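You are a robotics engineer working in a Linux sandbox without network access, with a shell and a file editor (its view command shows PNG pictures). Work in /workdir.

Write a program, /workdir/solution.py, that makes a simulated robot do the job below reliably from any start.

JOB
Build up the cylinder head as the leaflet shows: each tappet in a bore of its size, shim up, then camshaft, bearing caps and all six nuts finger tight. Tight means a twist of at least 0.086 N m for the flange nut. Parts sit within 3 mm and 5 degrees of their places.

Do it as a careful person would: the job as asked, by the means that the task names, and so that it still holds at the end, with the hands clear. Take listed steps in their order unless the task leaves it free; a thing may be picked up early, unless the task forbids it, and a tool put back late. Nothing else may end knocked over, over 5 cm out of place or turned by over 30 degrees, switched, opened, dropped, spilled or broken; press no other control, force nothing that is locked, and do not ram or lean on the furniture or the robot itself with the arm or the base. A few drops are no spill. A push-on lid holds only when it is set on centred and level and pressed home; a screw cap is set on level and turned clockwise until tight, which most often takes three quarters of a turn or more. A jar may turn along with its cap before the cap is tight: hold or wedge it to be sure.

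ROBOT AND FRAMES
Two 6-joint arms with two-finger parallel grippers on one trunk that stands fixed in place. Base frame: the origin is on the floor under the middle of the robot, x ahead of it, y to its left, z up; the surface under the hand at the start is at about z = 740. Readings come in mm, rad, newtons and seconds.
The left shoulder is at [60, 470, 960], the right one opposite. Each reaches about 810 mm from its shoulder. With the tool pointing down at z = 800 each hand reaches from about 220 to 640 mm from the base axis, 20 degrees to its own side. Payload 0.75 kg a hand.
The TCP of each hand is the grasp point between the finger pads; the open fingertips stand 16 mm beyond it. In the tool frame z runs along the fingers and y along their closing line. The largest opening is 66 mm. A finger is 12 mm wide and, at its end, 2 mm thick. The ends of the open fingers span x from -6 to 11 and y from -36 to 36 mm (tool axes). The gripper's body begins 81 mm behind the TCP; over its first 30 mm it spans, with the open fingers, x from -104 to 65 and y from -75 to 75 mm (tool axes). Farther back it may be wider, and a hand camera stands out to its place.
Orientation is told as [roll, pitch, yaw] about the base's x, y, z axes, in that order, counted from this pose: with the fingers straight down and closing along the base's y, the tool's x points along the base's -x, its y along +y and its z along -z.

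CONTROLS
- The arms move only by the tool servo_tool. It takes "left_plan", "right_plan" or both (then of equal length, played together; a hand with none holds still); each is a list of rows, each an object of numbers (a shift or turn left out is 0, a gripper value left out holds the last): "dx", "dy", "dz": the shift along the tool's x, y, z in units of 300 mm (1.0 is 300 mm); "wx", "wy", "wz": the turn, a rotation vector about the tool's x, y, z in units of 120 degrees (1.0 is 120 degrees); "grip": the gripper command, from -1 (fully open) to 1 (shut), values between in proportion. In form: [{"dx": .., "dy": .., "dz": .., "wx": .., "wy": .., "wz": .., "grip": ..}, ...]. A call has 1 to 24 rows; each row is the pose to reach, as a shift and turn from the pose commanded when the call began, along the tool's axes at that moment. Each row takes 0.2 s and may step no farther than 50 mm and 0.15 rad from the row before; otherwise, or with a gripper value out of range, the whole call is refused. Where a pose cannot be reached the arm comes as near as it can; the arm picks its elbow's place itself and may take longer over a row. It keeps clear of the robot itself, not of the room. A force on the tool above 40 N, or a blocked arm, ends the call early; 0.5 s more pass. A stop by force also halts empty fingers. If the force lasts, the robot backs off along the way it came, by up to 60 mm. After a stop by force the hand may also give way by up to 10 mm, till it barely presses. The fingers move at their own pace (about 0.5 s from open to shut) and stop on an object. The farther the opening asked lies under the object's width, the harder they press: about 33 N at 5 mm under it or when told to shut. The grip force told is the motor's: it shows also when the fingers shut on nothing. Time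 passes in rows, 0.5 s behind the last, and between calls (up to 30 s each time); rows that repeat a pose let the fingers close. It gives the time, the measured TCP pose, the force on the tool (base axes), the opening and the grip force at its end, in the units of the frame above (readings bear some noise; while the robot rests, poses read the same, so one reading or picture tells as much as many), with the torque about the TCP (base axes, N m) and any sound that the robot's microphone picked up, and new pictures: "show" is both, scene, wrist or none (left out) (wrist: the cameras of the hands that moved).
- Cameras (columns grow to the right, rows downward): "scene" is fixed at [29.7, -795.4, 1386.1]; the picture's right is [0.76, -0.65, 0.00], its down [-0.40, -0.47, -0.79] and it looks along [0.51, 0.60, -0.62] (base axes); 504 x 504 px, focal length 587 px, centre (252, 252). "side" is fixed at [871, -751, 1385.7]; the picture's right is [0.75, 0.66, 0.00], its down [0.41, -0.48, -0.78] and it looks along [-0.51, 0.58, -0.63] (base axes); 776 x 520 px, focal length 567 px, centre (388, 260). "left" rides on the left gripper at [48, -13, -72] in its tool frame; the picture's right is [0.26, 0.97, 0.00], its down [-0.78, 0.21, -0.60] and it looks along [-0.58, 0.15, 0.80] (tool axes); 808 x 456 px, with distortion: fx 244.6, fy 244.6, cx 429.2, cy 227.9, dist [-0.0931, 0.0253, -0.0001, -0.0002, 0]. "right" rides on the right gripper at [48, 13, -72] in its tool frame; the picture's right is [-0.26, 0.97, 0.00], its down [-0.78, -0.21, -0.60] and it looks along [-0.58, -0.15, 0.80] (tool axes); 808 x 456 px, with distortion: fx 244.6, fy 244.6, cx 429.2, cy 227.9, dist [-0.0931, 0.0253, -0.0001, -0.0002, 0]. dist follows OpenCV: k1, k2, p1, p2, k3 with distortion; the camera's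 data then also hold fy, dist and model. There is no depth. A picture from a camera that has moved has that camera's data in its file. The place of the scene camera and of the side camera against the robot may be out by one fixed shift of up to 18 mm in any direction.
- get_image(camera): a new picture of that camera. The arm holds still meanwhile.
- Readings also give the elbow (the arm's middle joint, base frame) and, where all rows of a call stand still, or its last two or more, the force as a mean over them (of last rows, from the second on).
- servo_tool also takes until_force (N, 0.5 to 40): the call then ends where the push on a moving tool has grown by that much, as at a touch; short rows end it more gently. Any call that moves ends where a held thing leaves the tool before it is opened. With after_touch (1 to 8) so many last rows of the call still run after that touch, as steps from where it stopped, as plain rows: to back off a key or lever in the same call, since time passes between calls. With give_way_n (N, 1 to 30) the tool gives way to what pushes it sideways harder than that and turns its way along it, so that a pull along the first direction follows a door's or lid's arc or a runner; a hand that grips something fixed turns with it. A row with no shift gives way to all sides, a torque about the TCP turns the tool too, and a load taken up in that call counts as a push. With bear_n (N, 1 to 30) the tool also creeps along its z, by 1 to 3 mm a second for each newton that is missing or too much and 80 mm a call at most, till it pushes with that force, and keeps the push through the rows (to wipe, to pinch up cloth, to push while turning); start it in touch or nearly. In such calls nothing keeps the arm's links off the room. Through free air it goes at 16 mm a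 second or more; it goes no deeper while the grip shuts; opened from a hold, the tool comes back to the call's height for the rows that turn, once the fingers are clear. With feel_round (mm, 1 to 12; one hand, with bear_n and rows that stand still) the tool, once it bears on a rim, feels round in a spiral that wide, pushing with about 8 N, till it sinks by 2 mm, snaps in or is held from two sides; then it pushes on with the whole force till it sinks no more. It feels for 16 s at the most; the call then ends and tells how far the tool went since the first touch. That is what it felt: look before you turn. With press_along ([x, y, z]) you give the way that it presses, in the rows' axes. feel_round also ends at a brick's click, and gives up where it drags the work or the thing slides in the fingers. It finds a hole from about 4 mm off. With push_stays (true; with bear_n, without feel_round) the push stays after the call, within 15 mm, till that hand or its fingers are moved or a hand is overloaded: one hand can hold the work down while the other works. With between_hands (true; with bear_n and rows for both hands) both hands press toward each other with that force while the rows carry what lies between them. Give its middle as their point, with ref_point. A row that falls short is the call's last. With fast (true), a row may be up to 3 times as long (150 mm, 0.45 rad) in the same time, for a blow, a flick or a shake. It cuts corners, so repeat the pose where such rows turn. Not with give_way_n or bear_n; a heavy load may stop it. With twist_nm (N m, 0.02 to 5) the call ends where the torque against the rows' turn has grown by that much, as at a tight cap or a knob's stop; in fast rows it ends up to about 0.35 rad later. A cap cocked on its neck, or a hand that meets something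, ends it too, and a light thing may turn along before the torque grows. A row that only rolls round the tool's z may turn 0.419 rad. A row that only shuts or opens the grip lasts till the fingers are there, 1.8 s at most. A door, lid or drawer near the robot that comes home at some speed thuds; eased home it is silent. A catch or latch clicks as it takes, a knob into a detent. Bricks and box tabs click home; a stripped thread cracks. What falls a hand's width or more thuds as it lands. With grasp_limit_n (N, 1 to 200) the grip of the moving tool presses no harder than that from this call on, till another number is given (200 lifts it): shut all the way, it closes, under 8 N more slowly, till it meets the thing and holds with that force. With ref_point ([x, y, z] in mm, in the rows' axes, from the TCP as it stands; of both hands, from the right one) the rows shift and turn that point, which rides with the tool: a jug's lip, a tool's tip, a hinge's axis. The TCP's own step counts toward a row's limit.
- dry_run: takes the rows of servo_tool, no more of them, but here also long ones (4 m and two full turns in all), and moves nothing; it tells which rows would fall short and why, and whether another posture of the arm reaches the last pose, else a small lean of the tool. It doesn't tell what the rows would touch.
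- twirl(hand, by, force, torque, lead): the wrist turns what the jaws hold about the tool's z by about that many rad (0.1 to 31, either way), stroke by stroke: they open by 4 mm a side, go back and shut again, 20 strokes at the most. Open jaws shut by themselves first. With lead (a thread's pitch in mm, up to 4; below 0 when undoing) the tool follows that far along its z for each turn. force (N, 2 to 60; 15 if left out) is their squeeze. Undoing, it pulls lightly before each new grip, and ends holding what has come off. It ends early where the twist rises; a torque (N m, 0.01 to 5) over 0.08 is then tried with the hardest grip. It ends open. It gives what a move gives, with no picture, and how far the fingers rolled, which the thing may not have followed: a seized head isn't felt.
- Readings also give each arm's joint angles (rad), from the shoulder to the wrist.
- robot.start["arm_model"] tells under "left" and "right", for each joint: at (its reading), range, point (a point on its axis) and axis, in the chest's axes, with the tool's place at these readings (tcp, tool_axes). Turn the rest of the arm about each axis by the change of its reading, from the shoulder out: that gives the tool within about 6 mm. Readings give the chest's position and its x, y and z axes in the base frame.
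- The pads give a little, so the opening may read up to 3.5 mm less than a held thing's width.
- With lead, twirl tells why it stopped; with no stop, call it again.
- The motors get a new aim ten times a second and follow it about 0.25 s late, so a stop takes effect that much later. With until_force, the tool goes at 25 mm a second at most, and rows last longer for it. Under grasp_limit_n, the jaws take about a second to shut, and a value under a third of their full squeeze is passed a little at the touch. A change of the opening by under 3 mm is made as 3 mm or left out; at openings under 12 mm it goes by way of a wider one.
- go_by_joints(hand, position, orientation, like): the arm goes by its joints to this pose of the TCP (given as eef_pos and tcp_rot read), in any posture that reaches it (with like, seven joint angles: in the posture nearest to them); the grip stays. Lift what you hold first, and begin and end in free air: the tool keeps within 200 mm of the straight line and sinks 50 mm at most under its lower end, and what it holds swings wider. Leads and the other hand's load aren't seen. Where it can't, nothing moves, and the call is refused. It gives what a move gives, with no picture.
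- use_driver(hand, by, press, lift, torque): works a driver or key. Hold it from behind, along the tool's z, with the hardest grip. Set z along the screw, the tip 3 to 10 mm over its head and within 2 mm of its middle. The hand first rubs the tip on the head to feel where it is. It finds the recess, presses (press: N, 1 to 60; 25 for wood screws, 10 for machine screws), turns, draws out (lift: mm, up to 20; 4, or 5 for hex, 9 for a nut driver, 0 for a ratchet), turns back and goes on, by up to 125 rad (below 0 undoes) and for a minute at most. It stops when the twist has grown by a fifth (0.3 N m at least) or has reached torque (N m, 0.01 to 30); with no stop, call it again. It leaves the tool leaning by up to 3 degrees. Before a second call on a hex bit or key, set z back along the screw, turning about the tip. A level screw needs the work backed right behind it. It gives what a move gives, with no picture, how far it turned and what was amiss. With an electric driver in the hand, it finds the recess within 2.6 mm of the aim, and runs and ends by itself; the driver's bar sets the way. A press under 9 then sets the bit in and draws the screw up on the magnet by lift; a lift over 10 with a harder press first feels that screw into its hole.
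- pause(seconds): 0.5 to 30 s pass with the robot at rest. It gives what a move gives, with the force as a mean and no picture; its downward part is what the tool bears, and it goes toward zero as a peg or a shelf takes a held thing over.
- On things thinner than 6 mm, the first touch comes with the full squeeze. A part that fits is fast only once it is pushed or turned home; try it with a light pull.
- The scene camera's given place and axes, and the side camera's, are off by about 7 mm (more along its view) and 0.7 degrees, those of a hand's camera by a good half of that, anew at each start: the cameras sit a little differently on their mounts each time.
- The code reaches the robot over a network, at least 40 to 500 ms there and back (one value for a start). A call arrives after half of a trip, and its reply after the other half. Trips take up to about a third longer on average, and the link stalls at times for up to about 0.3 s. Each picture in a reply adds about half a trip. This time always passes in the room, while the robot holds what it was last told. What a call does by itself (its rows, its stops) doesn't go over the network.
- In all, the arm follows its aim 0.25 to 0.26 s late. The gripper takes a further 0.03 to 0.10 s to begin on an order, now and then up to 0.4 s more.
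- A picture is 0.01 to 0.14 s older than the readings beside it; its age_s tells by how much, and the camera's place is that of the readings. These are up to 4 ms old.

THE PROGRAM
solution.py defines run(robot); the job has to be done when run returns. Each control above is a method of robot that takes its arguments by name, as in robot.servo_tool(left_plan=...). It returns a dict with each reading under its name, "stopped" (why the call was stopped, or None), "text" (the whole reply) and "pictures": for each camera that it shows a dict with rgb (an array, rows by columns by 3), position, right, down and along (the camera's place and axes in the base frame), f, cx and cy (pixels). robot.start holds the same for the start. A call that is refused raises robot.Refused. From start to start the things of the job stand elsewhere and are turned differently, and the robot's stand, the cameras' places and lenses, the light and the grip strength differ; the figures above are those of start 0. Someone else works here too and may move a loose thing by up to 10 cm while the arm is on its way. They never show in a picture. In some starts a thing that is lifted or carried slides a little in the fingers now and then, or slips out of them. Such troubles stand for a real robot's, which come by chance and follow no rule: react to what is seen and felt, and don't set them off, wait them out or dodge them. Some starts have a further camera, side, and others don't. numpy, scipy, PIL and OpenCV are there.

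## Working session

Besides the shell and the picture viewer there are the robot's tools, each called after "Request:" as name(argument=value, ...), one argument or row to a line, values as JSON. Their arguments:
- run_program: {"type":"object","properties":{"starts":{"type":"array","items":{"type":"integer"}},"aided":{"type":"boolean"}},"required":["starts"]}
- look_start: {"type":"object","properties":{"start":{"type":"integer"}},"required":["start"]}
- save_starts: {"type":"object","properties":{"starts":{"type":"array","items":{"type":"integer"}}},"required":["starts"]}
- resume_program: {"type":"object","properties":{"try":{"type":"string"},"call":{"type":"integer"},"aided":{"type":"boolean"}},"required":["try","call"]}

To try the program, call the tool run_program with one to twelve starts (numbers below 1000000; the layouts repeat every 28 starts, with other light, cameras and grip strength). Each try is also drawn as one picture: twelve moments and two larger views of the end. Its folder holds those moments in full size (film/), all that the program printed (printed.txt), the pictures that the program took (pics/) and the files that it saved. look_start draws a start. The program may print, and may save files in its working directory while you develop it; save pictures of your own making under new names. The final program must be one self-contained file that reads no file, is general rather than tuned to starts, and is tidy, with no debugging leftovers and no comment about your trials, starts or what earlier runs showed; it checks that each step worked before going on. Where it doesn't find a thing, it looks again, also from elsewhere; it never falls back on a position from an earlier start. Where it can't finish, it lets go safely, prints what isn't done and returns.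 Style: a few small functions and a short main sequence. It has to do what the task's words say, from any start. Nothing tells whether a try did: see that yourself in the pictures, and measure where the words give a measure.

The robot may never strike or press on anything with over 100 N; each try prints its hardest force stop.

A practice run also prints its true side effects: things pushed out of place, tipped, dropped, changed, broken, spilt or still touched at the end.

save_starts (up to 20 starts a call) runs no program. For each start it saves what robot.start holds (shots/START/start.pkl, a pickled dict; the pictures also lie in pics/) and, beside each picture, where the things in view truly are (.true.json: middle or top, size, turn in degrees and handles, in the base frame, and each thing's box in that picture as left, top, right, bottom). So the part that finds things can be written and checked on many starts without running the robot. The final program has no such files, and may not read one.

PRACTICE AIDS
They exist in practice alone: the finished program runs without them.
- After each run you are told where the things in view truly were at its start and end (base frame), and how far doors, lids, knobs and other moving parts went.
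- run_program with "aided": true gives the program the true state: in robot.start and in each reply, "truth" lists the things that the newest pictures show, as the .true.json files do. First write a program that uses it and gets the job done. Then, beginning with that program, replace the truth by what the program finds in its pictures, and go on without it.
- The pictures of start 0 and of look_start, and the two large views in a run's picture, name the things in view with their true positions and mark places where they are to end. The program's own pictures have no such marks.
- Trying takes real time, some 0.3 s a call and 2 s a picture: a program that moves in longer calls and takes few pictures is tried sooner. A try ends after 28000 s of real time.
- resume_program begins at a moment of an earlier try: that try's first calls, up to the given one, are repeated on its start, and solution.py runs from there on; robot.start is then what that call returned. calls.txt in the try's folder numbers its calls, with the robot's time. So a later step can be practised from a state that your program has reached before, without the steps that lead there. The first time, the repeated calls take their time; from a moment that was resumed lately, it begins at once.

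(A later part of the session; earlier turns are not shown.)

```bash
cd /workdir && cat src/4_arm.py src/5_parts.py
```

```text
# ---------------------------------------------------------------- arms

UPPER_ARM, FOREARM, HAND = np.array([59.55, 0.0, 300.0]), 300.0, 199.8
EASY_REACH, FULL_REACH = 585.0, 600.0
JOINT_AXES = (Z, Y, Y, Z, Y, Z)
LOWEST = np.array([-2.9, -1.7, 0.42, -2.9, 0.25, -2.9])
HIGHEST = np.array([2.9, 1.21, 3.0, 2.9, 2.1, 2.9])
ARM_WEIGHTS, SHOULDER_LIFTS = np.array([8.5, 8.0, 3.9]), 12.2
GIVE, FRICTION = np.array([[0, 3.46, 1.75, 13, 6, 0], [2.7, 13.3, 6.7, 2.5, 3.2, 4]]) / 1000
OFFSET_SPREAD = np.array([1.5, 0.6, 0.8, 3.0, 1.5, 2.5]) * DEG


def links(shoulder, angles):
    """The frames of the six joints, and last that of the tool."""
    frames = [shift(shoulder)]
    for angle, axis, arm in zip(angles, JOINT_AXES, (0, 0, UPPER_ARM, 0, FOREARM * Z, 0)):
        frames.append(frames[-1] @ shift(arm) @ turn(angle * axis))
    return frames[1:] + [frames[-1] @ shift(HAND * Z)]


def joint_rates(shoulder, angles, point):
    """How the tool turns and how its point shifts with each joint."""
    frames = links(shoulder, angles)
    axes = np.array([frame[:3, :3] @ axis for frame, axis in zip(frames, JOINT_AXES)])
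    return np.c_[axes, np.cross(axes, [point - frame[:3, 3] for frame in frames[:6]])].T


def joint_angles(shoulder, tool):
    """The joint angles for one tool pose or many; the elbow comes out straight where it is out of reach."""
    wrist = tool[..., :3, 3] - HAND * tool[..., :3, 2] - shoulder
    upper, crank = length(UPPER_ARM), np.arctan2(UPPER_ARM[0], UPPER_ARM[2])
    bend = np.arccos(np.clip((length(wrist) ** 2 - upper ** 2 - FOREARM ** 2) / (2 * upper * FOREARM), -1, 1))
    waist = np.arctan2(wrist[..., 1], wrist[..., 0])
    lift = (np.arctan2(length(wrist[..., :2]), wrist[..., 2])
            - np.arctan2(FOREARM * np.sin(bend), upper + FOREARM * np.cos(bend)) - crank)
    forearm = Rotation.from_euler("ZY", np.stack([waist, lift + bend + crank], -1))
    rest = forearm.inv().as_matrix() @ tool[..., :3, :3]
    return np.stack([waist, lift, bend + crank, np.arctan2(rest[..., 1, 2], rest[..., 0, 2]), lean(rest),
                     np.arctan2(rest[..., 2, 1], -rest[..., 2, 0])], -1)


def camera_pose(picture):
    axes = np.transpose([picture["right"], picture["down"], picture["along"]])
    return pose(Rotation.from_matrix(axes).as_matrix(), picture["position"])


class Arm:
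    """One arm. Its poses are true ones: the readings, corrected by the joints' learnt offsets."""

    def __init__(self, robot, side):
        self.robot, self.side = robot, side
        self.way = 1 if side == "left" else -1
        self.shoulder = np.array([60.0, 470.0 * self.way, 960.0])
        self.offsets, self.weight = np.zeros(6), 0.0
        self.load = self.hold = self.grasp = None
        self.parking = shift([330, 430 * self.way, 1030]) @ pointing(0, 20 * DEG)
        self.read(robot.start)
        self.command, self.astray = self.reading, False
        self.mount = inverse(self.reading) @ camera_pose(robot.start["pictures"][side])

    def read(self, reply):
        rotation = Rotation.from_euler("xyz", reply[self.side + "_tcp_rot"]).as_matrix()
        self.reading = pose(rotation, reply[self.side + "_eef_pos"]) @ DOWN
        self.motors = joint_angles(self.shoulder, self.reading)
        self.opening = reply[self.side + "_grip_width"]
        self.reply = reply
        if self.load:
            self.load.frame = self.tool @ inverse(self.grasp)

    @property
    def tool(self):
        return links(self.shoulder, self.motors + self.offsets)[-1]

    def motors_for(self, tool):
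        return joint_angles(self.shoulder, tool) - self.offsets

    def room(self, tool):
        """How far the joints stay from their limits in this pose; below zero it is out of reach."""
        motors = self.motors_for(tool)
        return np.minimum(motors - LOWEST, HIGHEST - motors).min(-1)

    def drawn_in(self, tool, reach=FULL_REACH):
        """The pose, brought as much nearer to the shoulder as the wrist needs to be within that reach."""
        wrist = tool[:3, 3] - HAND * tool[:3, 2] - self.shoulder
        excess = length(wrist[:2]) - np.sqrt(reach ** 2 - wrist[2] ** 2)
        return shift(-max(excess, 0) * unit(wrist * [1, 1, 0])) @ tool

    def torques(self, motors):
        """The N m that the weights at elbow, wrist and hand put on the joints."""
        frames, torques = links(self.shoulder, motors), np.zeros(6)
        for index, weight in zip((2, 4, 6), ARM_WEIGHTS + [0, 0, self.weight]):
            torques[:index] -= weight * joint_rates(self.shoulder, motors, frames[index][:3, 3])[5, :index] / 1000
        return torques

    def leads(self, motors):
        """By how much the joints' commands have to lead them: to bear arm and load, and to overcome friction."""
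        sag = -GIVE * self.torques(motors)
        return sag, FRICTION + 0.303 * np.abs(sag)

    def spared(self, path):
        """The path as the arm can go it: where the shoulder is too weak to rise, the elbow lifts the hand outward."""
        result = [self.motors]
        for motors in path:
            if motors[1] < result[-1][1] and self.torques(motors)[1] > SHOULDER_LIFTS:
                *_, wrist, tool = links(self.shoulder, motors)
                forearm = (wrist - links(self.shoulder, [motors[0], *result[-1][1:]])[2])[:3, 3]
                outward = np.sqrt(FOREARM ** 2 - forearm[2] ** 2) - length(forearm[:2])
                motors = joint_angles(self.shoulder, shift(outward * unit(forearm * [1, 1, 0])) @ tool)
            result.append(motors)
        return np.array(result[1:])

    def send(self, commands, openings=None):
        """Plays a row for each commanded pose, and more rows where a step is too long."""
        plan, last = [], self.command
        for command, opening in zip(commands, openings or itertools.repeat(None)):
            step = to_six(inverse(last) @ command)
            count = 1 + int(max(length(step[:3]) / 0.145, length(step[3:]) / 48))
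            plan += [(last @ from_six(step * (index + 1) / count), opening) for index in range(count)]
            last = command
        while plan:
            rows = []
            for frame, opening in plan[:24]:
                step = to_six(inverse(self.command) @ frame) / np.repeat([120 * DEG, 300], 3)
                rows.append(dict(zip(("wx", "wy", "wz", "dx", "dy", "dz"), step.tolist())))
                if opening is not None:
                    rows[-1]["grip"] = float(np.clip(1 - opening / 33, -1, 1))
            self.read(self.robot.servo_tool(**{self.side + "_plan": rows}))
            self.command, plan = frame, plan[24:]
            trace("send", self.side, len(rows), "at", self.tool[:3, 3].round(1), "e", ((joint_angles(self.shoulder, self.command) - self.motors) * 1000).round(), "q", (self.motors * 1000).round(), "w", self.opening, "F", self.reply[self.side + "_wrist_force"], self.reply["stopped"] or "", level=2) #D
            if self.reply["stopped"]:
                self.command, self.astray = self.reading, True
                raise Trouble(self.reply["stopped"])

    def follow(self, path, openings=None):
        """Runs through motor angles; each command leads its joint by what gravity and friction take."""
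        if np.any(path < LOWEST - 0.4) or np.any(path > HIGHEST + 0.4):
            raise Trouble("the way is out of reach")
        path = np.clip(self.spared(path), LOWEST - 0.08, HIGHEST + [0.08, 0, 0.08, 0.08, 0.08, 0.08])
        commands, way = [], 0
        for motors, step in zip(path, np.diff([self.motors, *path], axis=0)):
            way = np.clip(step / 0.001, -1, 1) if step.any() else way
            sag, friction = self.leads(motors)
            commands.append(links(self.shoulder, motors + sag + way * friction)[-1])
        self.send(commands, openings)

    def arc(self, start, end):
        """The motor angles on the way from one pose to another when all joints turn evenly."""
        start, end = self.motors_for(start), self.motors_for(end)
        count = 1 + int(max(np.abs(end - start) / [0.07, 0.02 if self.weight else 0.07, 0.1, 0.12, 0.12, 0.13]))
        return np.linspace(start, end, count + 1)[1:]

    def line(self, start, end, pace):
        """The motor angles on the straight way from one pose to another, so many mm apart."""
        step = to_six(inverse(start) @ end)
        count = 1 + int(max(length(step[3:]), 200 * length(step[:3])) / pace)
        parts = np.linspace(0, 1, count + 1)[1:]
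        return self.motors_for(np.array([self.drawn_in(start @ from_six(step * part)) for part in parts]))

    def folding(self, aside, slope, lift):
        """The motor angles while the arm swings aside, folds the hand in under the forearm and slowly rises."""
        waist, roll = self.motors[0] + aside, np.copysign(np.pi / 2, self.motors[5])
        swung = [waist, *self.motors[1:5], roll]
        low, high = ([waist, angle, np.pi / 2 + slope - angle, 0, HIGHEST[4], roll] for angle in (self.motors[1], lift))
        return np.r_[np.linspace(self.motors, swung, 16), np.linspace(swung, low, 12), np.linspace(low, high, 32)]

    def swing(self, tool):
        self.follow(self.arc(self.tool, tool))

    def slide(self, tool, pace=6.0):
        self.follow(self.line(self.tool, tool, pace))

    def jump(self, tool):
        """Goes to a pose by the robot's own means, after which the commanded pose is known."""
        motors, = self.spared([self.motors_for(tool)])
        target = links(self.shoulder, motors + self.leads(motors)[0])[-1]
        angles = Rotation.from_matrix((target @ DOWN)[:3, :3]).as_euler("xyz")
        like = np.insert(motors * np.where([1, 0, 0, 1, 0, 1], -self.way, 1), 2, 0)
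        try:
            self.read(self.robot.go_by_joints(hand=self.side, position=target[:3, 3].tolist(),
                                              orientation=angles.tolist(), like=like.tolist()))
        except self.robot.Refused as refusal:
            raise Trouble(refusal) from None
        self.astray = bool(self.reply["stopped"])
        self.command = self.reading if self.astray else target

    def grip(self, opening, rows=1):
        self.send([self.command] * rows, [opening] * rows)

    def let_go(self, opening):
        """Stops pressing and bearing, then opens the fingers."""
        self.load, self.weight = None, 0.0
        self.follow(np.array([self.motors] * 4), [None, None, opening, opening])

    @property
    def strain(self):
        """By how much the joints trail their commands beyond what gravity and friction explain."""
        sag, friction = self.leads(self.motors)
        lag = joint_angles(self.shoulder, self.command) - self.motors - sag
        return lag - np.clip(lag, -friction, friction)

    def miss(self, tool, point):
        """How the tool has to turn, and how a point of it has to shift, to get to this pose."""
        return np.r_[to_six(tool @ inverse(self.tool))[:3], carried(tool, point) - carried(self.tool, point)]

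    def nudge(self, miss, point):
        """Makes up a small miss; the turn counts for little, so that the sticky shoulder never has to rise."""
        weights = np.repeat([40, 1], 3)
        rates = weights[:, None] * joint_rates(self.shoulder, self.motors + self.offsets, carried(self.tool, point))
        for _ in range(2):
            step = np.linalg.solve(rates.T @ rates + 35 ** 2 * np.eye(6), rates.T @ (weights * miss))
            rates[:, 1] *= step[1] > 0
        sag, friction = self.leads(self.motors)
        friction += np.maximum(self.strain * np.sign(step), 0) / [2, 1, 2, 2, 2, 2]
        self.send([links(self.shoulder, self.motors + step + sag + np.clip(step / 0.0005, -1, 1) * friction)[-1]] * 2)

    def centre(self, tool, point, within):
        """Brings a point of the tool to where it lies in this pose, or over it."""
        for _ in range(5):
            miss = self.miss(tool, point)
            trace("centre", -miss[3:], level=1) #D
            if length(miss[3:5]) < within and miss[5] < 1.5:
                break
            self.nudge(np.r_[np.clip(miss[:5], -9, 9), np.clip(miss[5], -2, 5)], point)

    def lower(self, tool, point, guided=0.0):
        """Lowers the tool to this pose or till it rests on something; it doesn't steer once a guide has taken over."""
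        for _ in range(15 + int(guided)):
            miss = self.miss(tool, point)
            trace("lower", -miss[3:], "strain", self.strain[1] * 1000, level=1) #D
            height, inside = -miss[5], guided + miss[5] > min(3.5, 0.45 * guided)
            if height < 0.5 or self.strain[1] > 0.013 + 0.0015 * self.weight:
                break
            step = min(height, 2 if guided and not inside else 5)
            self.nudge(np.r_[np.clip(miss[:5], -2, 2) * (not inside), -step], point)

    def stroke(self, nut, hold, start, end):
        """The motor angles while the hand turns clockwise about a nut, from one angle to another."""
        angles = np.linspace(start, end, 2 + int(abs(end - start) / 0.135))[1:]
        return self.motors_for(np.array([nut @ turn(-angle * Z) @ hold for angle in angles]))

    def ratchet(self, nut, hold, feeling):
        """Opens, goes back, shuts and turns a nut by a sixth; when feeling, tells whether it stayed put."""
        back = [*self.stroke(nut, hold, SIXTH, SIXTH)] * 2 + [*self.stroke(nut, hold, SIXTH, 0)]
        ahead = back[-1:] * 2 + ([] if feeling else [*self.stroke(nut, hold, 0, SIXTH)])
        self.follow(np.array(back + ahead), [None, 24] + [None] * (len(back) - 1) + [0] + [None] * len(ahead))
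        narrowest = self.opening
        for start in np.arange(3 * feeling) * SIXTH / 3:
            self.follow(self.stroke(nut, hold, start, start + SIXTH / 3))
            narrowest = min(narrowest, self.opening)
            trace("fine", self.opening, self.reply[self.side + "_moment"], level=1) #D
            if self.opening > narrowest + 0.7:
                return True
        return False

    def bearing(self, point):
        return np.arctan2(*(point - self.shoulder)[1::-1])

    def vantage(self, target, distance, tilt=25 * DEG, swerve=0.0, spin=0.0):
        """A pose that shows the target from that far, or from as near as the arm reaches."""
        for lower in np.arange(0, 1, 0.05):
            tool = pointing(self.bearing(target) + swerve, tilt - lower) @ turn(spin * Z)
            tool = shift(target - carried(tool, self.mount[:3, 3] + distance * unit(Z - 0.3 * X))) @ tool
            tool = self.drawn_in(tool, EASY_REACH)
            if self.room(tool) > 0.05:
                return tool
        raise Trouble("no place to look from")

    def view(self):
        picture = self.robot.get_image(camera=self.side)["pictures"][self.side]
        return View(picture, self.tool @ self.mount, [(finger_shape(self.opening), self.tool)])

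    def find_mount(self):
        """Learns how the camera sits on the hand from the outlines of the fingers."""
        sights = []
        for opening in (30, 66):
            self.grip(opening, 2)
            view = self.view()
            view.camera, view.blinds = self.mount, []
            sights.append((view, finger_shape(self.opening)))
        match = best(fit(sights, shift(offset), [0.01, 0.01, 0.01, 4, 4, 4], (16, 8, 4, 2, 2))
                     for offset in 4 * np.r_[np.eye(3), -np.eye(3)])
        trace("mount", self.side, to_six(match.frame), match[:2]) #D
        self.mount = inverse(match.frame) @ self.mount


class Gauge:
    """Finds the head's place and the offsets of both arms' joints from all sights of the head."""

    def __init__(self, arms, head):
        self.arms, self.head, self.sights = arms, head, []

    def add(self, arm, seen):
        self.sights.append((arm, arm.motors, inverse(arm.tool) @ seen))
        for _ in range(3 if len(self.sights) < 12 else 1):
            self.refine()

    def refine(self):
        stiffness = 1 / np.r_[OFFSET_SPREAD, OFFSET_SPREAD, 1, 300, 300, 3] ** 2
        matrix = np.diag(stiffness)
        pull = -stiffness * np.r_[self.arms[0].offsets, self.arms[1].offsets, 0, 0, 0, self.head[2, 3] - DECK]
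        for arm, motors, seen in self.sights:
            tool = links(arm.shoulder, motors + arm.offsets)[-1]
            point, error = tool[:3, 3], self.head @ inverse(tool @ seen)
            miss = np.r_[to_six(error)[:3], carried(error, point) - point]
            rates, first = np.zeros((6, 16)), 6 * self.arms.index(arm)
            rates[:, first:first + 6] = joint_rates(arm.shoulder, motors + arm.offsets, point)
            rates[:, 12] = -np.r_[Z, np.cross(Z, point - self.head[:3, 3])]
            rates[3:, 13:] = -np.eye(3)
            weights = 1 / (np.repeat([0.15 * DEG, 0.5], 3) * max(1, length(seen[:3, 3]) / 150)) ** 2
            if len(self.sights) > 8:
                weights /= 1 + miss ** 2 @ weights / 30
            matrix += rates.T * weights @ rates
            pull += rates.T * weights @ miss
        step = np.linalg.solve(matrix, pull)
        for arm, change in zip(self.arms, (step[:6], step[6:12])):
            arm.offsets = arm.offsets + change
        self.head = upright(self.head[:3, 3] + step[13:], heading(self.head) + step[12])


# ---------------------------------------------------------------- parts

PAD = np.array([3.0, 0.0, 13.0])
UPRIGHT, ON_SIDE, ON_END, OVER = np.eye(4), turn(90 * DEG * Y), turn(90 * DEG * X), turn(180 * DEG * X)

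Hold = namedtuple("Hold", "tool width cost")
Rest = namedtuple("Rest", "frame yaws step")
Seat = namedtuple("Seat", "kind frame")


class Kind(namedtuple("Kind", "name shape spins holds rolls rests entry aim leeway")):
    """A sort of part.

    spins: the turns that leave it as it is; holds: the ways to take it; rolls: more holds, to turn it over;
    rests: the ways it can lie, the usual one first. The rest are heights over its seat: where it enters
    its guide, where it is to be let go, and by how much it may fall short of that.
    """


class Part:
    def __init__(self, kind, frame):
        self.kind, self.frame, self.seat, self.moves = kind, frame, None, 0

    @property
    def middle(self):
        return carried(self.frame, self.kind.shape.middle)

    @property
    def fallen(self):
        return self.kind is not CAMSHAFT and bool(lean(self.frame) > 35 * DEG)

    def spread(self, usual):
        return LOOSE if self.kind is CAMSHAFT else FALLEN if usual is STANDING and lean(self.frame) > 4 * DEG else usual


def pinches(width, lowest, azimuth=0.0, middle=0.0, cost=0.0, step=5):
    """Holds from above at all tilts, with the fingertips that far over the part's foot."""
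    holds = []
    for tilt in np.arange(-40, 71, step):
        tool = shift(middle) @ pointing(azimuth, tilt * DEG) @ shift(-PAD)
        tool = raised(tool, lowest - carried(tool, [[7.8, 0, FINGERTIP], [-1.5, 0, FINGERTIP]])[:, 2].min())
        holds.append(Hold(tool, width, cost + abs(tilt) / 200 + max(abs(tilt) - 20, 0) / 50))
    return holds


def rolls(width, point, closing, cost=0.0):
    """Holds on a point of a part from all round a closing line, which is the y of that pose."""
    return [Hold(shift(point) @ closing @ pointing(0, tilt * DEG) @ shift(-PAD), width, cost)
            for tilt in range(0, 360, 10)]


def lobe_holds():
    """Holds on the lobe at the camshaft's balance point; with its nose slanting away from the hand it would slip."""
    holds = []
    for roll, azimuth, tilt in itertools.product(range(-180, 180, 10), (0, np.pi), range(-35, 36, 5)):
        askew = (roll + 30) * DEG
        ahead, behind = np.maximum(np.array([16.3, -16.3]) * np.cos(askew) + 7, 16.4)
        depth = np.clip(16.3 * np.sin(askew) + 2, 3.5, 7)
        lobe = shift(BORE_SIDE * X) @ turn(roll * DEG * X) @ shift([0, (ahead - behind) / 2, -depth])
        if not 0.4 < np.sin(askew) < 0.7:
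            holds.append(Hold(lobe @ pointing(azimuth, tilt * DEG) @ shift(-PAD), ahead + behind,
                              abs(tilt) / 75 + abs(np.sin(2 * askew)) / 2.5))
    return holds


def rest(height, turned, yaws, step):
    """The part turned so and lifted till it just lies on a top; it is sought at these yaws, in steps of so many mm."""
    return Rest(shift(height * Z) @ turned, np.radians(yaws), step)


def tappet(name, radius):
    holds = pinches(2 * radius, 16) + pinches(2 * radius, 20, cost=0.6)
    rests = [rest(0, UPRIGHT, [0], 3), rest(27, OVER, [0], 3), rest(radius, ON_SIDE, range(0, 180, 12), 3)]
    return Kind(name, tappet_shape(radius), spins(72), holds,
                rolls(2 * radius, 13.5 * Z, UPRIGHT) + rolls(27, 13.5 * Z, ON_END)[:1], rests, BORE_DEPTH, 8, 3.5)


LARGE, SMALL = tappet("large tappet", 16.5), tappet("small tappet", 14)
CAMSHAFT = Kind("camshaft", camshaft_shape(), spins(1), lobe_holds(), [],
                [rest(height, UPRIGHT, range(0, 180, 4), 6) for height in (38, 21)], 14, 1.5, 10)
CAP = Kind("bearing cap", cap_shape(), spins(2),
           sum((pinches(15.8, 10, np.pi / 2, -back * Y, back / 100) for back in (0, 12, 24)), []),
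           rolls(62, 10 * Z, UPRIGHT, 0.3) + rolls(15.8, [0, 20, 10], turn(90 * DEG * Z)),
           [rest(0, UPRIGHT, range(0, 180, 12), 3.5), rest(20, OVER, range(0, 180, 12), 3.5),
            rest(7.9, ON_SIDE, range(0, 360, 12), 3.5), rest(31.85, ON_END, range(0, 180, 15), 3.5)], 32.4, 2, 26)
NUT = Kind("flange nut", nut_shape(), spins(6), pinches(13, 3.2, SIXTH / 2),
           rolls(13, 7 * Z, turn(SIXTH / 2 * Z)) + rolls(14, 7 * Z, UPRIGHT) + rolls(12, 6 * Z, ON_END)[:6],
           [rest(0, UPRIGHT, [0, 20, 40], 2), rest(12, OVER, [0], 2)]
           + [rest(7.2, ON_SIDE @ spin, range(0, 360, 20), 2.5) for spin in spins(24)[:4]], 12.4, 7, 2.5)
KINDS = LARGE, SMALL, CAMSHAFT, CAP, NUT

SEATS = ([Seat(LARGE, shift([saddle + BORE_SIDE, 0, -BORE_DEPTH])) for saddle in SADDLES]
         + [Seat(SMALL, shift([saddle - BORE_SIDE, 0, -BORE_DEPTH])) for saddle in SADDLES]
         + [Seat(CAMSHAFT, shift(SADDLE_TOP * Z))]
         + [Seat(CAP, shift([saddle, 0, SADDLE_TOP])) for saddle in SADDLES]
         + [Seat(NUT, shift([saddle, way * STUD_SIDE, SADDLE_TOP + 20])) for way in (-1, 1) for saddle in SADDLES])
```

```bash
cd /workdir && cat src/6_plan.py
```

```text
# ---------------------------------------------------------------- planning

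class Stop(namedtuple("Stop", "frame cost guided short", defaults=(0, 0, 0))):
    """A pose to let a part go in.

    guided: how far it has by then gone into its seat; short: how far over it the hand may begin to run out of room.
    """


Route = namedtuple("Route", "cost arm hold stops")


class Scene:
    """What is known of the bench, and which ways of moving a part it leaves free."""

    def __init__(self, arms, head):
        self.arms, self.head, self.cradle = arms, head, None
        self.parts, self.first_places, self.bare_spots, self.snags = [], [], [], []

    def things(self, without=None):
        leaflet = self.head @ shift([0, -200, BENCH - DECK]) @ turn(32 * DEG * X)
        fixtures = [(HEAD, self.head), (BEAM, np.eye(4)), (LEAFLET, leaflet)]
        fixtures += [(CRADLE, self.cradle)] * (self.cradle is not None)
        return fixtures + [(part.kind.shape, part.frame) for part in self.parts if part is not without]

    def add(self, part, untouched):
        """Notes a part; where it stood untouched is a place to put one down, and the camshaft shows its cradle's."""
        self.parts.append(part)
        if untouched:
            self.first_places.append((part.kind, part.frame))
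            if part.kind is CAMSHAFT and abs(part.frame[2, 3] - PLATE - 28) < 7:
                self.cradle = upright([*part.frame[:2, 3], PLATE], heading(part.frame))

    def missing(self, kind):
        return sum(seat.kind is kind for seat in SEATS) - sum(part.kind is kind for part in self.parts)

    def clearance(self, tools, points, without, enough):
        """For each pose, how near these points of the tool come to anything; the hand's body gets a margin."""
        spots = carried(tools, points).reshape(-1, 3)
        margins = np.tile(np.clip(-points[:, 2] / 8 - 4, 0, 12), len(tools))
        gaps = np.minimum(spots[:, 2] - BENCH + 1 - margins, enough)
        for shape, frame in self.things(without):
            corners, near = carried(frame, shape.skin), np.arange(len(spots))
            for axis in (2, 1, 0):
                low, high, values = corners[:, axis].min(), corners[:, axis].max(), spots[near, axis]
                near = near[(values > low - enough - 12) & (values < high + enough + 12)]
            if len(near):
                distances = shape.distance(carried(inverse(frame), spots[near]))
                gaps[near] = np.minimum(gaps[near], distances - margins[near])
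        return gaps.reshape(len(tools), -1).min(1)

    def leeway(self, arm, path):
        """How near the hand and its load come to anything on the way through these motor angles."""
        points = gripper_points(arm.opening, arm.opening)
        if arm.load:
            points = np.r_[points, carried(inverse(arm.grasp), arm.load.kind.shape.skin)]
        tools = np.array([links(arm.shoulder, motors + arm.offsets)[-1] for motors in path])
        return self.clearance(tools, points, arm.load, 20).min()

    def widest(self, tool, width, part, most=16):
        """How far the fingers may open round a part."""
        return next((opening for opening in np.minimum(width + np.arange(most, 7, -4), 66)
                     if self.clearance(tool[None], gripper_points(width, opening), part, 3)[0] > 1.5), width + 5)

    def effort(self, arm, tools, width, part, rise=40):
        """What it costs the arm to hold something that wide in each pose; a further move would cost 1."""
        room = np.minimum(arm.room(tools), arm.room(raised(tools, rise)))
        steep = np.maximum(np.pi - lean(tools) - 50 * DEG, 0)
        strain = part.fallen * (np.pi - lean(tools)) ** 2 / 2
        if part.kind is CAMSHAFT:
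            strain = 3 * np.maximum(arm.motors_for(tools)[:, 1] - 0.8, 0)
        for snag in self.snags:
            alike = (tools[:, :3, 1:3] * snag[:3, 1:3]).sum(1) ** 2 > 0.9
            strain += 0.4 * (length(tools[:, :3, 3] - snag[:3, 3]) < 20) * alike[:, 0] * alike.sum(1)
        ease, fits = np.zeros(len(tools)), (room > 0) & (steep < 25 * DEG)
        if fits.any():
            gap = self.clearance(tools[fits], gripper_points(width, width + 5), part, 2.8)
            ease[fits] = np.minimum(room[fits] / 0.15, (gap - 0.3) / 2.5)
        return np.where(ease > 0, 3 * (1 - ease) ** 2 + np.maximum(0.6 - room, 0) / 3 + steep + strain, np.inf)

    def efforts(self, arm, part, hold, stops):
        """The effort of a hold on the part at each of these stops, for each of the part's spins."""
        frames = np.array([raised(stop.frame, stop.short) for stop in stops])
        tools = frames[:, None] @ part.kind.spins @ hold.tool
        skews, costs = np.abs(tools[..., 2, 1]) * part.fallen, np.full(tools.shape[:2], np.inf)
        level = skews < [[0.6 if stop.frame is part.frame else 0.02] for stop in stops]
        if level.any():
            costs[level] = self.effort(arm, tools[level], hold.width, part) + skews[level]
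        return costs

    def goals(self, seat, cramped):
        """The stops at which a part may be let go at its seat; where it is cramped, also rolled or leaning."""
        frame, guided = raised(self.head @ seat.frame, seat.kind.aim), seat.kind.entry - seat.kind.aim
        ways = [(np.eye(4), 0, 0), (np.eye(4), 0.4, 2.5)]
        if seat.kind is NUT:
            ways = [(spin, 0, 0) for spin in spins(36)[:6]]
        elif seat.kind is CAMSHAFT and cramped:
            ways += [(turn(roll * DEG * X), 0.8 + 1.5 * bool(roll) + abs(roll) / 25, 5) for roll in range(-180, 180, 10)]
        elif seat.kind is not CAP and cramped:
            ways += [(turn(way * DEG * Z) @ turn(tilt * DEG * Y), tilt / 3, 2.5)
                     for tilt in (4, 7, 10) for way in range(30, 151, 30)]
        return [Stop(frame @ way, cost, guided, short) for way, cost, short in ways]

    def free_spots(self, part):
        """Where there is room to put a small part down, the nearest first."""
        spots = [frame[:3, 3] for kind, frame in self.first_places if kind is part.kind]
        if part.kind is not CAP:
            spots += [carried(self.head, [along, side, 0]) for along in (-126, -46, 46, 126) for side in (-33, 33)]
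        if part.kind in (CAP, NUT) and self.cradle is not None:
            spots += [carried(self.cradle, along * X) for along in (-46, -23, 0)]
        others = [other.middle for other in self.parts if other is not part and not other.seat]
        return sorted((spot for spot in spots if all(length(spot - other) > 40 for other in others)),
                      key=lambda spot: length(spot - part.middle))

    def relays(self, part):
        """Poses in which a part can be put down, to be taken again in another way."""
        if part.kind is CAMSHAFT:
            return [frame for kind, frame in self.first_places if kind is CAMSHAFT]
        yaws = np.radians(range(0, 360 // len(part.kind.spins), 10))
        return [upright(spot, yaw) for spot in self.free_spots(part) for yaw in yaws]

    def rightings(self, part):
        """The stops at which a fallen part stands again or tips onto its foot, and those on the way there."""
        shape = part.kind.shape
        ways = [(raised(turn(20 * DEG * axis), half / 3), 0) for axis, half in zip((Y, X), shape.high)]
        ways += [(lying.frame, np.inf) for lying in part.kind.rests[2:]]
        return [Stop(upright(spot, yaw * DEG) @ shift(carried(way, shape.middle) * [-1, -1, 0]) @ way, cost)
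                for spot in (self.bare_spots + self.free_spots(part))[:2] for yaw in range(0, 360, 20) for way, cost in ways]

    def route(self, part, stops):
        """The cheapest way over these stops: its cost, its first arm and hold, and what it costs from each stop on."""
        takes = list(itertools.product(self.arms, part.kind.rolls if part.fallen else part.kind.holds))
        efforts = np.array([self.efforts(arm, part, hold, [Stop(part.frame), *stops]).min(1) for arm, hold in takes])
        costs = finals = np.array([stop.cost for stop in stops], float)
        for _ in range(5):
            totals = efforts + (efforts[:, 1:] + costs).min(1, keepdims=True) + [[hold.cost + 1] for _, hold in takes]
            costs = np.where(finals < np.inf, finals, totals[:, 1:].min(0))
        stops = [stop._replace(cost=cost) for stop, cost in zip(stops, costs)]
        return Route(totals[:, 0].min(), *takes[totals[:, 0].argmin()], stops)

    def plan(self, part, seat, thorough=False):
        """The route straight to the seat if that is easy, or else the best by way of relays."""
        route = self.route(part, self.rightings(part) if part.fallen else self.goals(seat, False))
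        if not part.fallen and (thorough or route.cost > 2.2):
            route = self.route(part, self.goals(seat, True) + [Stop(frame, np.inf) for frame in self.relays(part)])
        trace("PLAN", part.kind.name, part.frame[:3, 3], route.arm.side, float(route.cost), "tilt", tilt_of(route.hold), "FALLEN" * part.fallen) #D
        return route

    def choose_stop(self, arm, part, hold, stops):
        """Of these stops and their spins, the best for an arm that holds the part so."""
        costs = self.efforts(arm, part, hold, stops) + [[stop.cost] for stop in stops]
        if costs.min() == np.inf:
            raise Trouble(f"no room for the hand with the {part.kind.name}")
        index, spin = np.unravel_index(costs.argmin(), costs.shape)
        return stops[index]._replace(frame=stops[index].frame @ part.kind.spins[spin])

    def plan_strokes(self, nut):
        """The arm, the hold and the azimuth at which a clockwise sixth of a turn begins."""
        choices = []
        for arm, hold in itertools.product(self.arms, pinches(18, 3.2, SIXTH / 2, step=2.5)):
            efforts = [self.effort(arm, shift(nut.frame[:3, 3] - drop * Z) @ spins(72) @ hold.tool, hold.width, nut, 0)
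                       for drop in (0, NUT.aim)]
            costs = hold.cost + np.max([np.roll(efforts, back, 1) for back in range(13)], axis=(0, 1))
            choices.append((costs.min(), arm, hold, costs.argmin() * 5 * DEG))
        cost, *choice = min(choices, key=lambda choice: choice[0])
        trace("strokes cost", float(cost)) #D
        if cost == np.inf:
            raise Trouble("no room to turn the nut")
        return choice
```

```bash
cd /workdir && cat src/7_job.py
```

```text
# ---------------------------------------------------------------- the job

BENCH_MIDDLE = np.array([500.0, -40.0, DECK])
CAMSHAFT_WEIGHT, THREAD_PITCH = 13.0, 1.25


def find_head(view, centre, span, yaws):
    frames = [upright(centre, yaw) for yaw in yaws]
    match = sweep(view, HEAD, frames, span, 6, [0.1, 0.1, 0.1, 40, 40, 40], 4)[0]
    trace("find_head", match[:2], match.frame[:3, 3]) #D
    return match.frame if match.share > 0.5 and match.count > 120 else None


def find_camshaft(view, frames):
    """Sweeps for the camshaft; as its lobes repeat, one way of lining them up has to match clearly best."""
    shifts = [shift(along * X) for along in (-52, -40, -12, 0, 12, 40, 52)]
    turns = [turn(roll * DEG * X) for roll in range(0, 360, 20)]
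    repeats = [shift(92 * step * X) @ turn(120 * step * DEG * X) @ spin for step in (-1, 0, 1) for spin in spins(2)]
    first = sweep(view, CAMSHAFT.shape, frames, 270, 6, STANDING, 12)[0]
    for moves in (shifts, turns, repeats, turns, repeats):
        if first.count < 55:
            return []
        matches = [fit([(view, CAMSHAFT.shape)], first.frame @ move, [0.3, 0.1, 0.1, 8, 8, 8]) for move in moves]
        *_, second, first = sorted(matches, key=lambda match: match.evidence)
    return [first] if first.evidence > second.evidence + 6 else []


def calibrate_arm(arm, arms, gauge):
    """Finds the head, and learns from several sights of it how the arm's readings err."""
    for along in (0, 120, -120):
        arm.swing(arm.vantage(BENCH_MIDDLE + along * Y, 330))
        seen = find_head(arm.view(), BENCH_MIDDLE + along * Y, 200, np.arange(66, 115, 6) * DEG)
        if seen is not None:
            break
    else:
        raise Trouble("the cylinder head was not found")
    gauge = gauge or Gauge(arms, upright([*seen[:2, 3], DECK], heading(seen)))
    gauge.add(arm, seen)
    for along, distance, *angles in ((0, 230, 45, 0, 0), (60, 200, 35, 35, 0), (-60, 200, 35, -35, 0),
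                                     (60, 210, 5, 0, 50), (-60, 210, 5, 0, -50)):
        arm.swing(arm.vantage(carried(gauge.head, [along, 0, 30]), distance, *np.radians(angles)))
        seen = find_head(arm.view(), gauge.head[:3, 3], 24, [heading(gauge.head)])
        if seen is not None:
            trace("before", deviation(gauge.head, seen)) #D
            gauge.add(arm, seen)
    trace("offsets", np.degrees(arm.offsets), gauge.head[:3, 3], np.degrees(heading(gauge.head))) #D
    arm.swing(arm.parking)
    return gauge


class Job:
    def __init__(self, robot):
        self.arms = Arm(robot, "left"), Arm(robot, "right")
        self.scene, self.last_seen = Scene(self.arms, upright(BENCH_MIDDLE, 90 * DEG)), {}
        self.lost, self.empty_spots, self.swerves = set(), [], itertools.cycle((0, 0.6, -0.6))
        self.drift = np.eye(4)

    def calibrate(self):
        gauge = None
        for arm in self.arms:
            arm.jump(arm.parking)
            arm.find_mount()
        for arm in self.arms:
            gauge = calibrate_arm(arm, self.arms, gauge)
        self.scene.head = gauge.head
        beside = [330, 60, -60], [330, 20, -60], [20, 165, -60], [-330, 0, -60], [-330, 60, -60]
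        self.last_seen = {kind.name: carried(gauge.head, offset) for kind, offset in zip(KINDS, beside)}

    # ------------------------------------------------------------ moving

    def park(self, arm):
        if length(arm.tool[:3, 3] - arm.parking[:3, 3]) > 60:
            self.cross(arm, arm.parking)

    def travel(self, arm, tool):
        self.park(self.arms[arm is self.arms[0]])
        self.drift = np.eye(4)
        self.cross(arm, tool)

    def cross(self, arm, tool):
        """Rises as far as the things on the way need, swings across and comes down to the pose."""
        reach = EASY_REACH if arm.weight else FULL_REACH
        for height in range(780, 1060, 20):
            start, end = (arm.drawn_in(raised(end, max(height - end[2, 3], 0)), reach) for end in (arm.tool, tool))
            if self.scene.leeway(arm, [arm.motors_for(start), *arm.arc(start, end)]) > 18:
                break
        trace("cross", arm.side, height, tool[:3, 3], level=1) #D
        if height > arm.tool[2, 3]:
            arm.slide(start, 12)
        arm.swing(end)
        if height > tool[2, 3]:
            arm.slide(tool, 10)

    def hoist(self, arm, tool):
        """Where the shoulder is too weak to rise as far as this pose needs, lifts with the hand folded in."""
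        if arm.motors_for(tool)[1] < arm.motors[1] - 0.04 and arm.torques(arm.motors)[1] > SHOULDER_LIFTS:
            arm.slide(raised(arm.tool, 50))
            ways = [arm.folding(aside, slope, arm.motors_for(raised(tool, 80))[1])
                    for aside in np.arange(-6, 7) * 0.15 for slope in np.arange(8, 16) * 0.05]
            ways = [way for way in ways if self.scene.leeway(arm, way) > 10]
            if not ways:
                raise Trouble(f"no room to lift the {arm.load.kind.name}")
            arm.follow(min(ways, key=lambda way: arm.torques(way[-32])[1]))

    def recover(self):
        """Gets the arms going again after a stop, and notes a part that has left the fingers."""
        for arm in self.arms:
            if arm.load and arm.opening < arm.hold.width - 6:
                self.forget(arm.load)
                arm.load, arm.weight = None, 0.0
            if arm.astray:
                arm.slide(raised(arm.tool, 40 + arm.weight), 8)
                with contextlib.suppress(Trouble):
                    arm.jump(arm.drawn_in(arm.tool, EASY_REACH))

    # ------------------------------------------------------------ looking

    def look(self, arm):
        view = arm.view()
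        view.blinds += self.scene.things()
        return view

    def forget(self, part):
        trace("LOST", part.kind.name, part.frame[:3, 3], versus(part)) #D
        self.scene.parts.remove(part)
        self.last_seen[part.kind.name] = part.middle
        self.lost.add(part.kind.name)

    def sightings(self, view, kind, centre, span):
        """The matches for parts of a sort round this point, the best first; a part that was lost may lie in any way."""
        lost, levels, matches = kind.name in self.lost, [BENCH + 2], []
        if lost and HEAD.distance(carried(inverse(self.scene.head), [*centre, DECK])) < span:
            levels += [DECK, DECK + kind.aim + next(seat.frame[2, 3] for seat in SEATS if seat.kind is kind)]
        for lying, level in itertools.product(kind.rests if lost or kind is CAMSHAFT else kind.rests[:1], levels):
            frames = [upright([*centre, level], yaw) @ lying.frame for yaw in lying.yaws]
            matches += (find_camshaft(view, frames) if kind is CAMSHAFT else
                        [match for match in sweep(view, kind.shape, frames, span, lying.step, (STANDING, FALLEN)[lost], 12)
                         if abs(match.frame[2, 3] - frames[0][2, 3]) < 18])
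        return sorted(matches, key=lambda match: -match.grade)

    def is_new(self, view, part):
        eye = view.camera[:3, 3]
        return all(length(np.cross(other.middle - eye, unit(part.middle - eye))) > 12 for other in self.scene.parts)

    def survey(self, view, centre):
        """Adds the parts that stand round this point and are not known yet."""
        for kind in KINDS:
            doubtful = kind.name in self.lost and kind is not CAMSHAFT
            share, count = (0.53, 140) if kind is CAMSHAFT else (0.55, 35) if doubtful else (0.7, 44)
            for match in self.sightings(view, kind, centre, 150) if self.scene.missing(kind) else []:
                part = Part(kind, match.frame)
                failures = sum(length(part.middle - spot) < 15 for spot in self.empty_spots)
                if (match.share > share + 0.07 * failures and match.count > count and (match.grade > 4 or not doubtful)
                        and self.is_new(view, part) and self.scene.missing(kind)):
                    trace("found", kind.name, match[:2], match.grade, part.middle, np.degrees(lean(part.frame)), versus(part)) #D
                    self.scene.add(part, kind.name not in self.lost)
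                    if doubtful:
                        self.identify(part)
                        break

    def close_up(self, part):
        """Brings a hand's camera as near to a part as there is room for, each time from another side."""
        arm, swerve = self.arms[int(part.middle[1] < 0)], next(self.swerves)
        for distance in range(120, 300, 15):
            tool = arm.vantage(part.middle, distance, 15 * DEG, swerve)
            if self.scene.clearance(tool[None], gripper_points(0, 66), None, 20)[0] > 15:
                break
        self.travel(arm, tool)
        arm.grip(66)
        return arm

    def identify(self, part):
        """Finds from close by how a part lies that fell or was turned over, and whether it is there at all."""
        arm = self.close_up(part)
        self.forget(part)
        view = self.look(arm)
        for match in self.sightings(view, part.kind, part.middle[:2], 36):
            found = Part(part.kind, match.frame)
            if match.share > 0.6 and match.grade > 8 and self.is_new(view, found):
                trace("IDENTIFIED", match[:2], match.grade, found.middle, np.degrees(lean(found.frame)), versus(found)) #D
                keep("identify", view, arm, self, part=part, match=match) #D
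                return self.scene.add(found, False)
        trace("NOT IDENTIFIED") #D
        keep("identify", view, arm, self, part=part, match=match) #D
        self.empty_spots.append(part.middle)

    def find_bare_spots(self, arm):
        """Looks for free bench where this arm moves with most ease."""
        centre = np.array([400, 400 * arm.way, BENCH + 2])
        self.travel(arm, arm.vantage(centre - 40 * X, 290, 0))
        spots = centre + np.mgrid[-80:101:20, -160:161:20, :1].reshape(3, -1).T
        self.scene.bare_spots = sorted(filter(self.look(arm).is_bare, spots), key=lambda spot: length(spot - centre))[:1]
        trace("BARE", self.scene.bare_spots) #D

    def search(self, kind, views):
        """Looks over the bench, from where the parts of this sort are likeliest, until all are known."""
        offsets = [(0, 0)] * 2 + sorted(itertools.product(range(-330, 331, 110), range(-900, 901, 180)), key=length)
        centres = [centre for centre in self.last_seen[kind.name][:2] + offsets
                   if 200 < centre[0] < self.scene.head[0, 3] + 230 and abs(centre[1]) < 620]
        for centre in (2 * centres)[:views]:
            if not self.scene.missing(kind):
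                return
            arm = self.arms[int(centre[1] < 0)]
            self.travel(arm, arm.vantage(np.r_[centre, BENCH + 15], 255, 10 * DEG, next(self.swerves) * (kind is not CAMSHAFT)))
            if arm.opening < 60:
                arm.grip(66)
            view = self.look(arm)
            keep("survey", view, arm, self, centre=centre) #D
            self.survey(view, centre)

    def locate(self, arm, part, needed=True):
        """Finds a loose part again, close to where it was last seen."""
        view, before = self.look(arm), part.frame
        match = refind(view, part.kind.shape, [before], part.spread(STANDING))
        trace("locate", match[:2], deviation(part.frame, match.frame)) #D
        keep("locate", view, arm, self, part=part, match=match) #D
        if match.share > (0.3 if part.kind is CAMSHAFT else 0.45) and match.count > 15:
            part.frame = match.frame
        elif needed:
            self.forget(part)
            self.empty_spots.append(part.middle)
            raise Trouble(f"the {part.kind.name} is not where it was")
        if apart(before, part.frame)[0] > (25 if part.fallen else 10) * DEG:
            raise Trouble(f"the {part.kind.name} has turned")

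    def find_drift(self, view):
        """Notes the small motion from where the head is known to be to where this picture has it."""
        head = self.scene.head
        pivot = shift(carried(inverse(head), view.camera[:3, 3] + 100 * view.camera[:3, 2]))
        match = fit([(view, HEAD)], self.drift @ head, [0.01, 0.01, 0.01, 2, 2, 2], pivot=pivot)
        trace("head", match[:2], deviation(self.scene.head, match.frame)) #D
        if match.count > 40 and match.share > 0.4:
            self.drift = match.frame @ inverse(head)

    def check_load(self, arm, by_head=False):
        """Finds how the part lies in the fingers, and where the head is; a part that has slid needs a new plan."""
        part, view = arm.load, self.look(arm)
        match = find_in_hand(view, part.kind.shape, part.frame, part.spread(IN_HAND), arm.grasp @ shift(PAD))
        trace("in hand", match[:2], deviation(arm.hold.tool @ shift(PAD), inverse(match.frame) @ arm.tool @ shift(PAD)), "w", arm.opening, "lean", np.degrees(lean(match.frame)), versus(part)) #D
        keep("hand", view, arm, self, part=part, match=match) #D
        if match.share > 0.3:
            part.frame, arm.grasp = match.frame, inverse(match.frame) @ arm.tool
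        if np.any(apart(arm.hold.tool @ shift(PAD), arm.grasp @ shift(PAD)) > [7 * DEG, 4]):
            arm.hold = arm.hold._replace(tool=arm.grasp)
            raise Trouble(f"the {part.kind.name} has slid in the fingers")
        if by_head:
            self.find_drift(view)

    def inspect(self, arm, part, home):
        """Finds a part that was let go; gives how far over its home it sits, or infinity if it is not in line."""
        view = self.look(arm)
        self.find_drift(view)
        match = refind(view, part.kind.shape, [part.frame, self.drift @ home], part.spread(SEATED))
        part.frame = inverse(self.drift) @ match.frame
        error = to_six(inverse(home) @ part.frame)
        trace("inspect", match[:2], error * [57, 57, 57, 1, 1, 1], versus(part)) #D
        keep("inspect", view, arm, self, part=part, match=match) #D
        if match.share < 0.3:
            self.forget(part)
            raise Trouble(f"the {part.kind.name} is gone")
        in_line = length(error[3:5]) < 2.5 and length(error[:2]) < (14 if part.kind is CAMSHAFT else 5) * DEG
        return error[5] if in_line else np.inf

    # ------------------------------------------------------------ handling

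    def take(self, arm, part, hold):
        part.frame = self.scene.choose_stop(arm, part, hold, [Stop(part.frame)]).frame
        self.travel(arm, raised(part.frame @ hold.tool, 45))
        arm.grip(self.scene.widest(arm.tool, hold.width, part, 28))
        self.locate(arm, part)
        arm.grip(self.scene.widest(part.frame @ hold.tool, hold.width, part))
        arm.slide(raised(part.frame @ hold.tool, 10))
        self.locate(arm, part)
        arm.centre(part.frame @ hold.tool, PAD, 1.0)
        arm.lower(part.frame @ hold.tool, PAD)
        arm.centre(part.frame @ hold.tool, PAD, 1.5)
        self.locate(arm, part, needed=False)
        error = to_six(shift(-PAD) @ inverse(arm.tool) @ part.frame @ hold.tool @ shift(PAD))
        trace("grasp error", error * [57, 57, 57, 1, 1, 1], versus(part)) #D
        if length(error[3:]) > 4:
            raise Trouble(f"the fingers missed the {part.kind.name}")
        arm.grip(0, 3)
        trace("shut", arm.opening, hold.width) #D
        if not -3.5 < arm.opening - hold.width < 2.5:
            arm.let_go(hold.width + 8)
            raise Trouble(f"the fingers did not close on the {part.kind.name}")
        arm.grasp = hold.tool @ shift(PAD) @ inverse(from_six(error * [0, 1, 0, 1, 0, 1])) @ shift(-PAD)
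        arm.load, arm.hold = part, hold

    def lift(self, arm):
        arm.weight = CAMSHAFT_WEIGHT * (arm.load.kind is CAMSHAFT)
        for rise in (1, 35)[not arm.weight:]:
            arm.slide(raised(arm.tool, rise))
        self.check_load(arm)

    def put(self, arm, stop):
        """Sets the held part down at a stop and lets go; if it doesn't go in, it tries a little to each side."""
        part, by_head = arm.load, stop.frame[2, 3] > DECK - 25
        self.hoist(arm, stop.frame @ arm.grasp)
        self.travel(arm, raised(stop.frame @ arm.grasp, stop.guided + 25))
        self.check_load(arm, by_head)
        for aside in np.r_[[0 * X], spins(3)[:, :3, 0]]:
            frame = shift(aside) @ stop.frame
            arm.slide(raised(self.drift @ frame @ arm.grasp, stop.guided + 8), 4)
            for within in (1.2, 0.6) if stop.guided else (1.2,):
                self.check_load(arm, by_head)
                tool, foot = self.drift @ frame @ arm.grasp, inverse(arm.grasp)[:3, 3]
                arm.centre(raised(tool, stop.guided + 3), foot, within)
            arm.lower(raised(tool, 0 if stop.guided else -2), foot, stop.guided)
            self.check_load(arm, by_head)
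            trace("lowered", deviation(self.drift @ stop.frame, part.frame)) #D
            if part.frame[2, 3] - (self.drift @ frame)[2, 3] < (part.kind.leeway if stop.guided else 5):
                return self.release(arm)
        raise Trouble(f"the {part.kind.name} would not go down")

    def roll(self, arm, stop):
        """Turns the camshaft where it lies in its saddles."""
        axis = [*arm.load.frame[:2, 3], stop.frame[2, 3] - CAMSHAFT.aim]
        arm.slide(pose(stop.frame[:3, :3], axis) @ arm.grasp)
        self.release(arm)

    def release(self, arm):
        arm.let_go(self.scene.widest(arm.tool, arm.opening + 1, arm.load))
        arm.slide(raised(arm.tool, 35))

    def transfer(self, part, seat, arm):
        """Makes the next move that brings a part nearer to its seat; an arm may hold it already."""
        if part.fallen and not (arm or part.moves):
            self.find_bare_spots(self.arms[int(part.middle[1] < 0)])
        route, fallen = self.scene.plan(part, seat, bool(arm)), part.fallen
        home = self.scene.head @ seat.frame
        bedded = part.kind is CAMSHAFT and np.all(np.abs(carried(inverse(home), part.frame[:3, 3])) < [2.5, 5, 8])
        if not arm:
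            arm = route.arm
            if route.cost == np.inf:
                self.forget(part)
                raise Trouble(f"no way to bring the {part.kind.name} to its place")
            self.take(arm, part, route.hold)
            if not bedded:
                self.lift(arm)
        stop = self.scene.choose_stop(arm, part, arm.hold, route.stops)
        trace("STOP", "roll" if bedded and not arm.weight else "seat" if stop.guided else "relay", stop.frame[:3, 3], "lean", np.degrees(lean(stop.frame)), stop.short, "hand", 180 - np.degrees(lean(arm.tool)), 180 - np.degrees(lean(stop.frame @ arm.hold.tool))) #D
        if bedded and not arm.weight:
            self.roll(arm, stop)
        else:
            self.put(arm, stop)
        part.frame, part.moves = pose(stop.frame[:3, :3], part.frame[:3, 3]), part.moves + 1
        if fallen and not part.fallen:
            self.identify(part)
        elif stop.guided and self.sits(arm, part, seat):
            part.seat = seat

    def sits(self, arm, part, seat):
        """Whether a part is down in its seat, or a nut on its thread; the camshaft is rolled true while a hand can."""
        home = self.scene.head @ seat.frame
        home = pose((part.frame if part.kind in (CAP, NUT) else home)[:3, :3], home[:3, 3])
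        if self.inspect(arm, part, home) > (NUT.entry - 2 if part.kind is NUT else 2.5):
            return False
        return not (part.kind is CAMSHAFT and lean(part.frame) > 3.5 * DEG and part.moves < 6
                    and self.scene.route(part, self.scene.goals(seat, False)).cost < np.inf)

    def next_part(self, seat):
        """The loose part for this seat: the one that is on its way, or else the nearest; it may have dropped in."""
        self.search(seat.kind, 80)
        if self.scene.missing(seat.kind):
            raise Missing(f"a {seat.kind.name} is nowhere to be seen")
        where = (self.scene.head @ seat.frame)[:3, 3]
        loose = [part for part in self.scene.parts if part.kind is seat.kind and not part.seat]
        part = min(loose, key=lambda part: length(part.middle - where) + 1000 * (not part.moves))
        if not (part.moves or part.fallen) and length((part.frame[:3, 3] - where)[:2]) < 8:
            part.seat = seat if self.sits(self.close_up(part), part, seat) else None
        return part

    def fill(self, seat):
        """Moves parts until one sits in this seat, and tightens it if it is a nut."""
        for _ in range(12):
            part = next((part for part in self.scene.parts if part.seat is seat), None)
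            if part:
                return self.tighten(part) if part.kind is NUT else None
            arm = next((arm for arm in self.arms if arm.load), None)
            part = arm.load if arm else self.next_part(seat)
            if not part.seat:
                self.transfer(part, seat, arm)
        raise Trouble(f"the {seat.kind.name} does not sit right")

    def tighten(self, nut):
        """Runs a nut down in strokes of a sixth of a turn, until it stays and forces the fingers apart."""
        arm, hold, azimuth = self.scene.plan_strokes(nut)
        home = self.scene.head @ nut.seat.frame
        arm.grip(24)
        self.travel(arm, upright(nut.frame[:3, 3] + 28 * Z, azimuth - SIXTH / 2) @ hold.tool)
        height = np.clip(self.inspect(arm, nut, pose(nut.frame[:3, :3], home[:3, 3])), 0, NUT.entry)
        foot, angle = upright((self.drift @ home)[:3, 3], azimuth), (azimuth - heading(nut.frame)) % SIXTH
        trace("TIGHTEN", arm.side, tilt_of(hold), np.degrees(azimuth), np.degrees(angle), float(height)) #D
        arm.slide(foot @ upright(height * Z, -angle) @ hold.tool, 4)
        arm.grip(0)
        arm.follow(arm.stroke(raised(foot, height), hold.tool, angle, SIXTH))
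        trim = 0.0
        for _ in range(60):
            tight = arm.ratchet(raised(foot, height + trim), hold.tool, height < 1.2)
            trim = np.clip(trim + ((foot @ hold.tool)[2, 3] + height - arm.tool[2, 3]) / 3, -3, 3)
            height = max(height - THREAD_PITCH / 6, 0)
            if tight:
                break
        arm.let_go(24)
        arm.slide(raised(arm.tool, 30))
        nut.frame = upright(foot[:3, 3], heading(arm.tool))
        if not (self.inspect(arm, nut, upright(home[:3, 3], heading(arm.tool))) < 2 and tight):
            raise Trouble("the flange nut is not tight")

    # ------------------------------------------------------------ persisting

    def persist(self, tries, step, *arguments):
        """Does a step, and begins it again when it goes wrong."""
        for left in reversed(range(tries)):
            try:
                self.recover()
                return step(*arguments)
            except Trouble as trouble:
                trace("TROUBLE", trouble) #D
                self.troubled(trouble) #D
                self.scene.snags += [arm.tool for arm in self.arms]
                if isinstance(trouble, Missing) or not left:
                    raise

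    def withdraw(self, arm):
        """Puts down what the hand still holds and takes it out of the way."""
        if arm.load:
            stops = [Stop(frame) for frame in self.scene.relays(arm.load)]
            self.put(arm, self.scene.choose_stop(arm, arm.load, arm.hold, stops))
        arm.grip(min(arm.opening + 8, 66))
        self.park(arm)


def run(robot):
    robot = Spy(robot) #D
    job, undone = Job(robot), list(SEATS)
    try:
        job.persist(3, job.calibrate)
        for kind in KINDS:
            job.persist(3, job.search, kind, 8)
        save(job, "found") #D
        for seat in SEATS:
            job.persist(15, job.fill, seat)
            del undone[0]
            save(job, "seat%d" % (15 - len(undone))) #D
    except Trouble as trouble:
        print(f"Stopped: {trouble}. Not done:", ", ".join(seat.kind.name for seat in undone))
    for arm in job.arms:
        with contextlib.suppress(Trouble):
            job.persist(3, job.withdraw, arm)
    trace("END", len(undone)) #D
```

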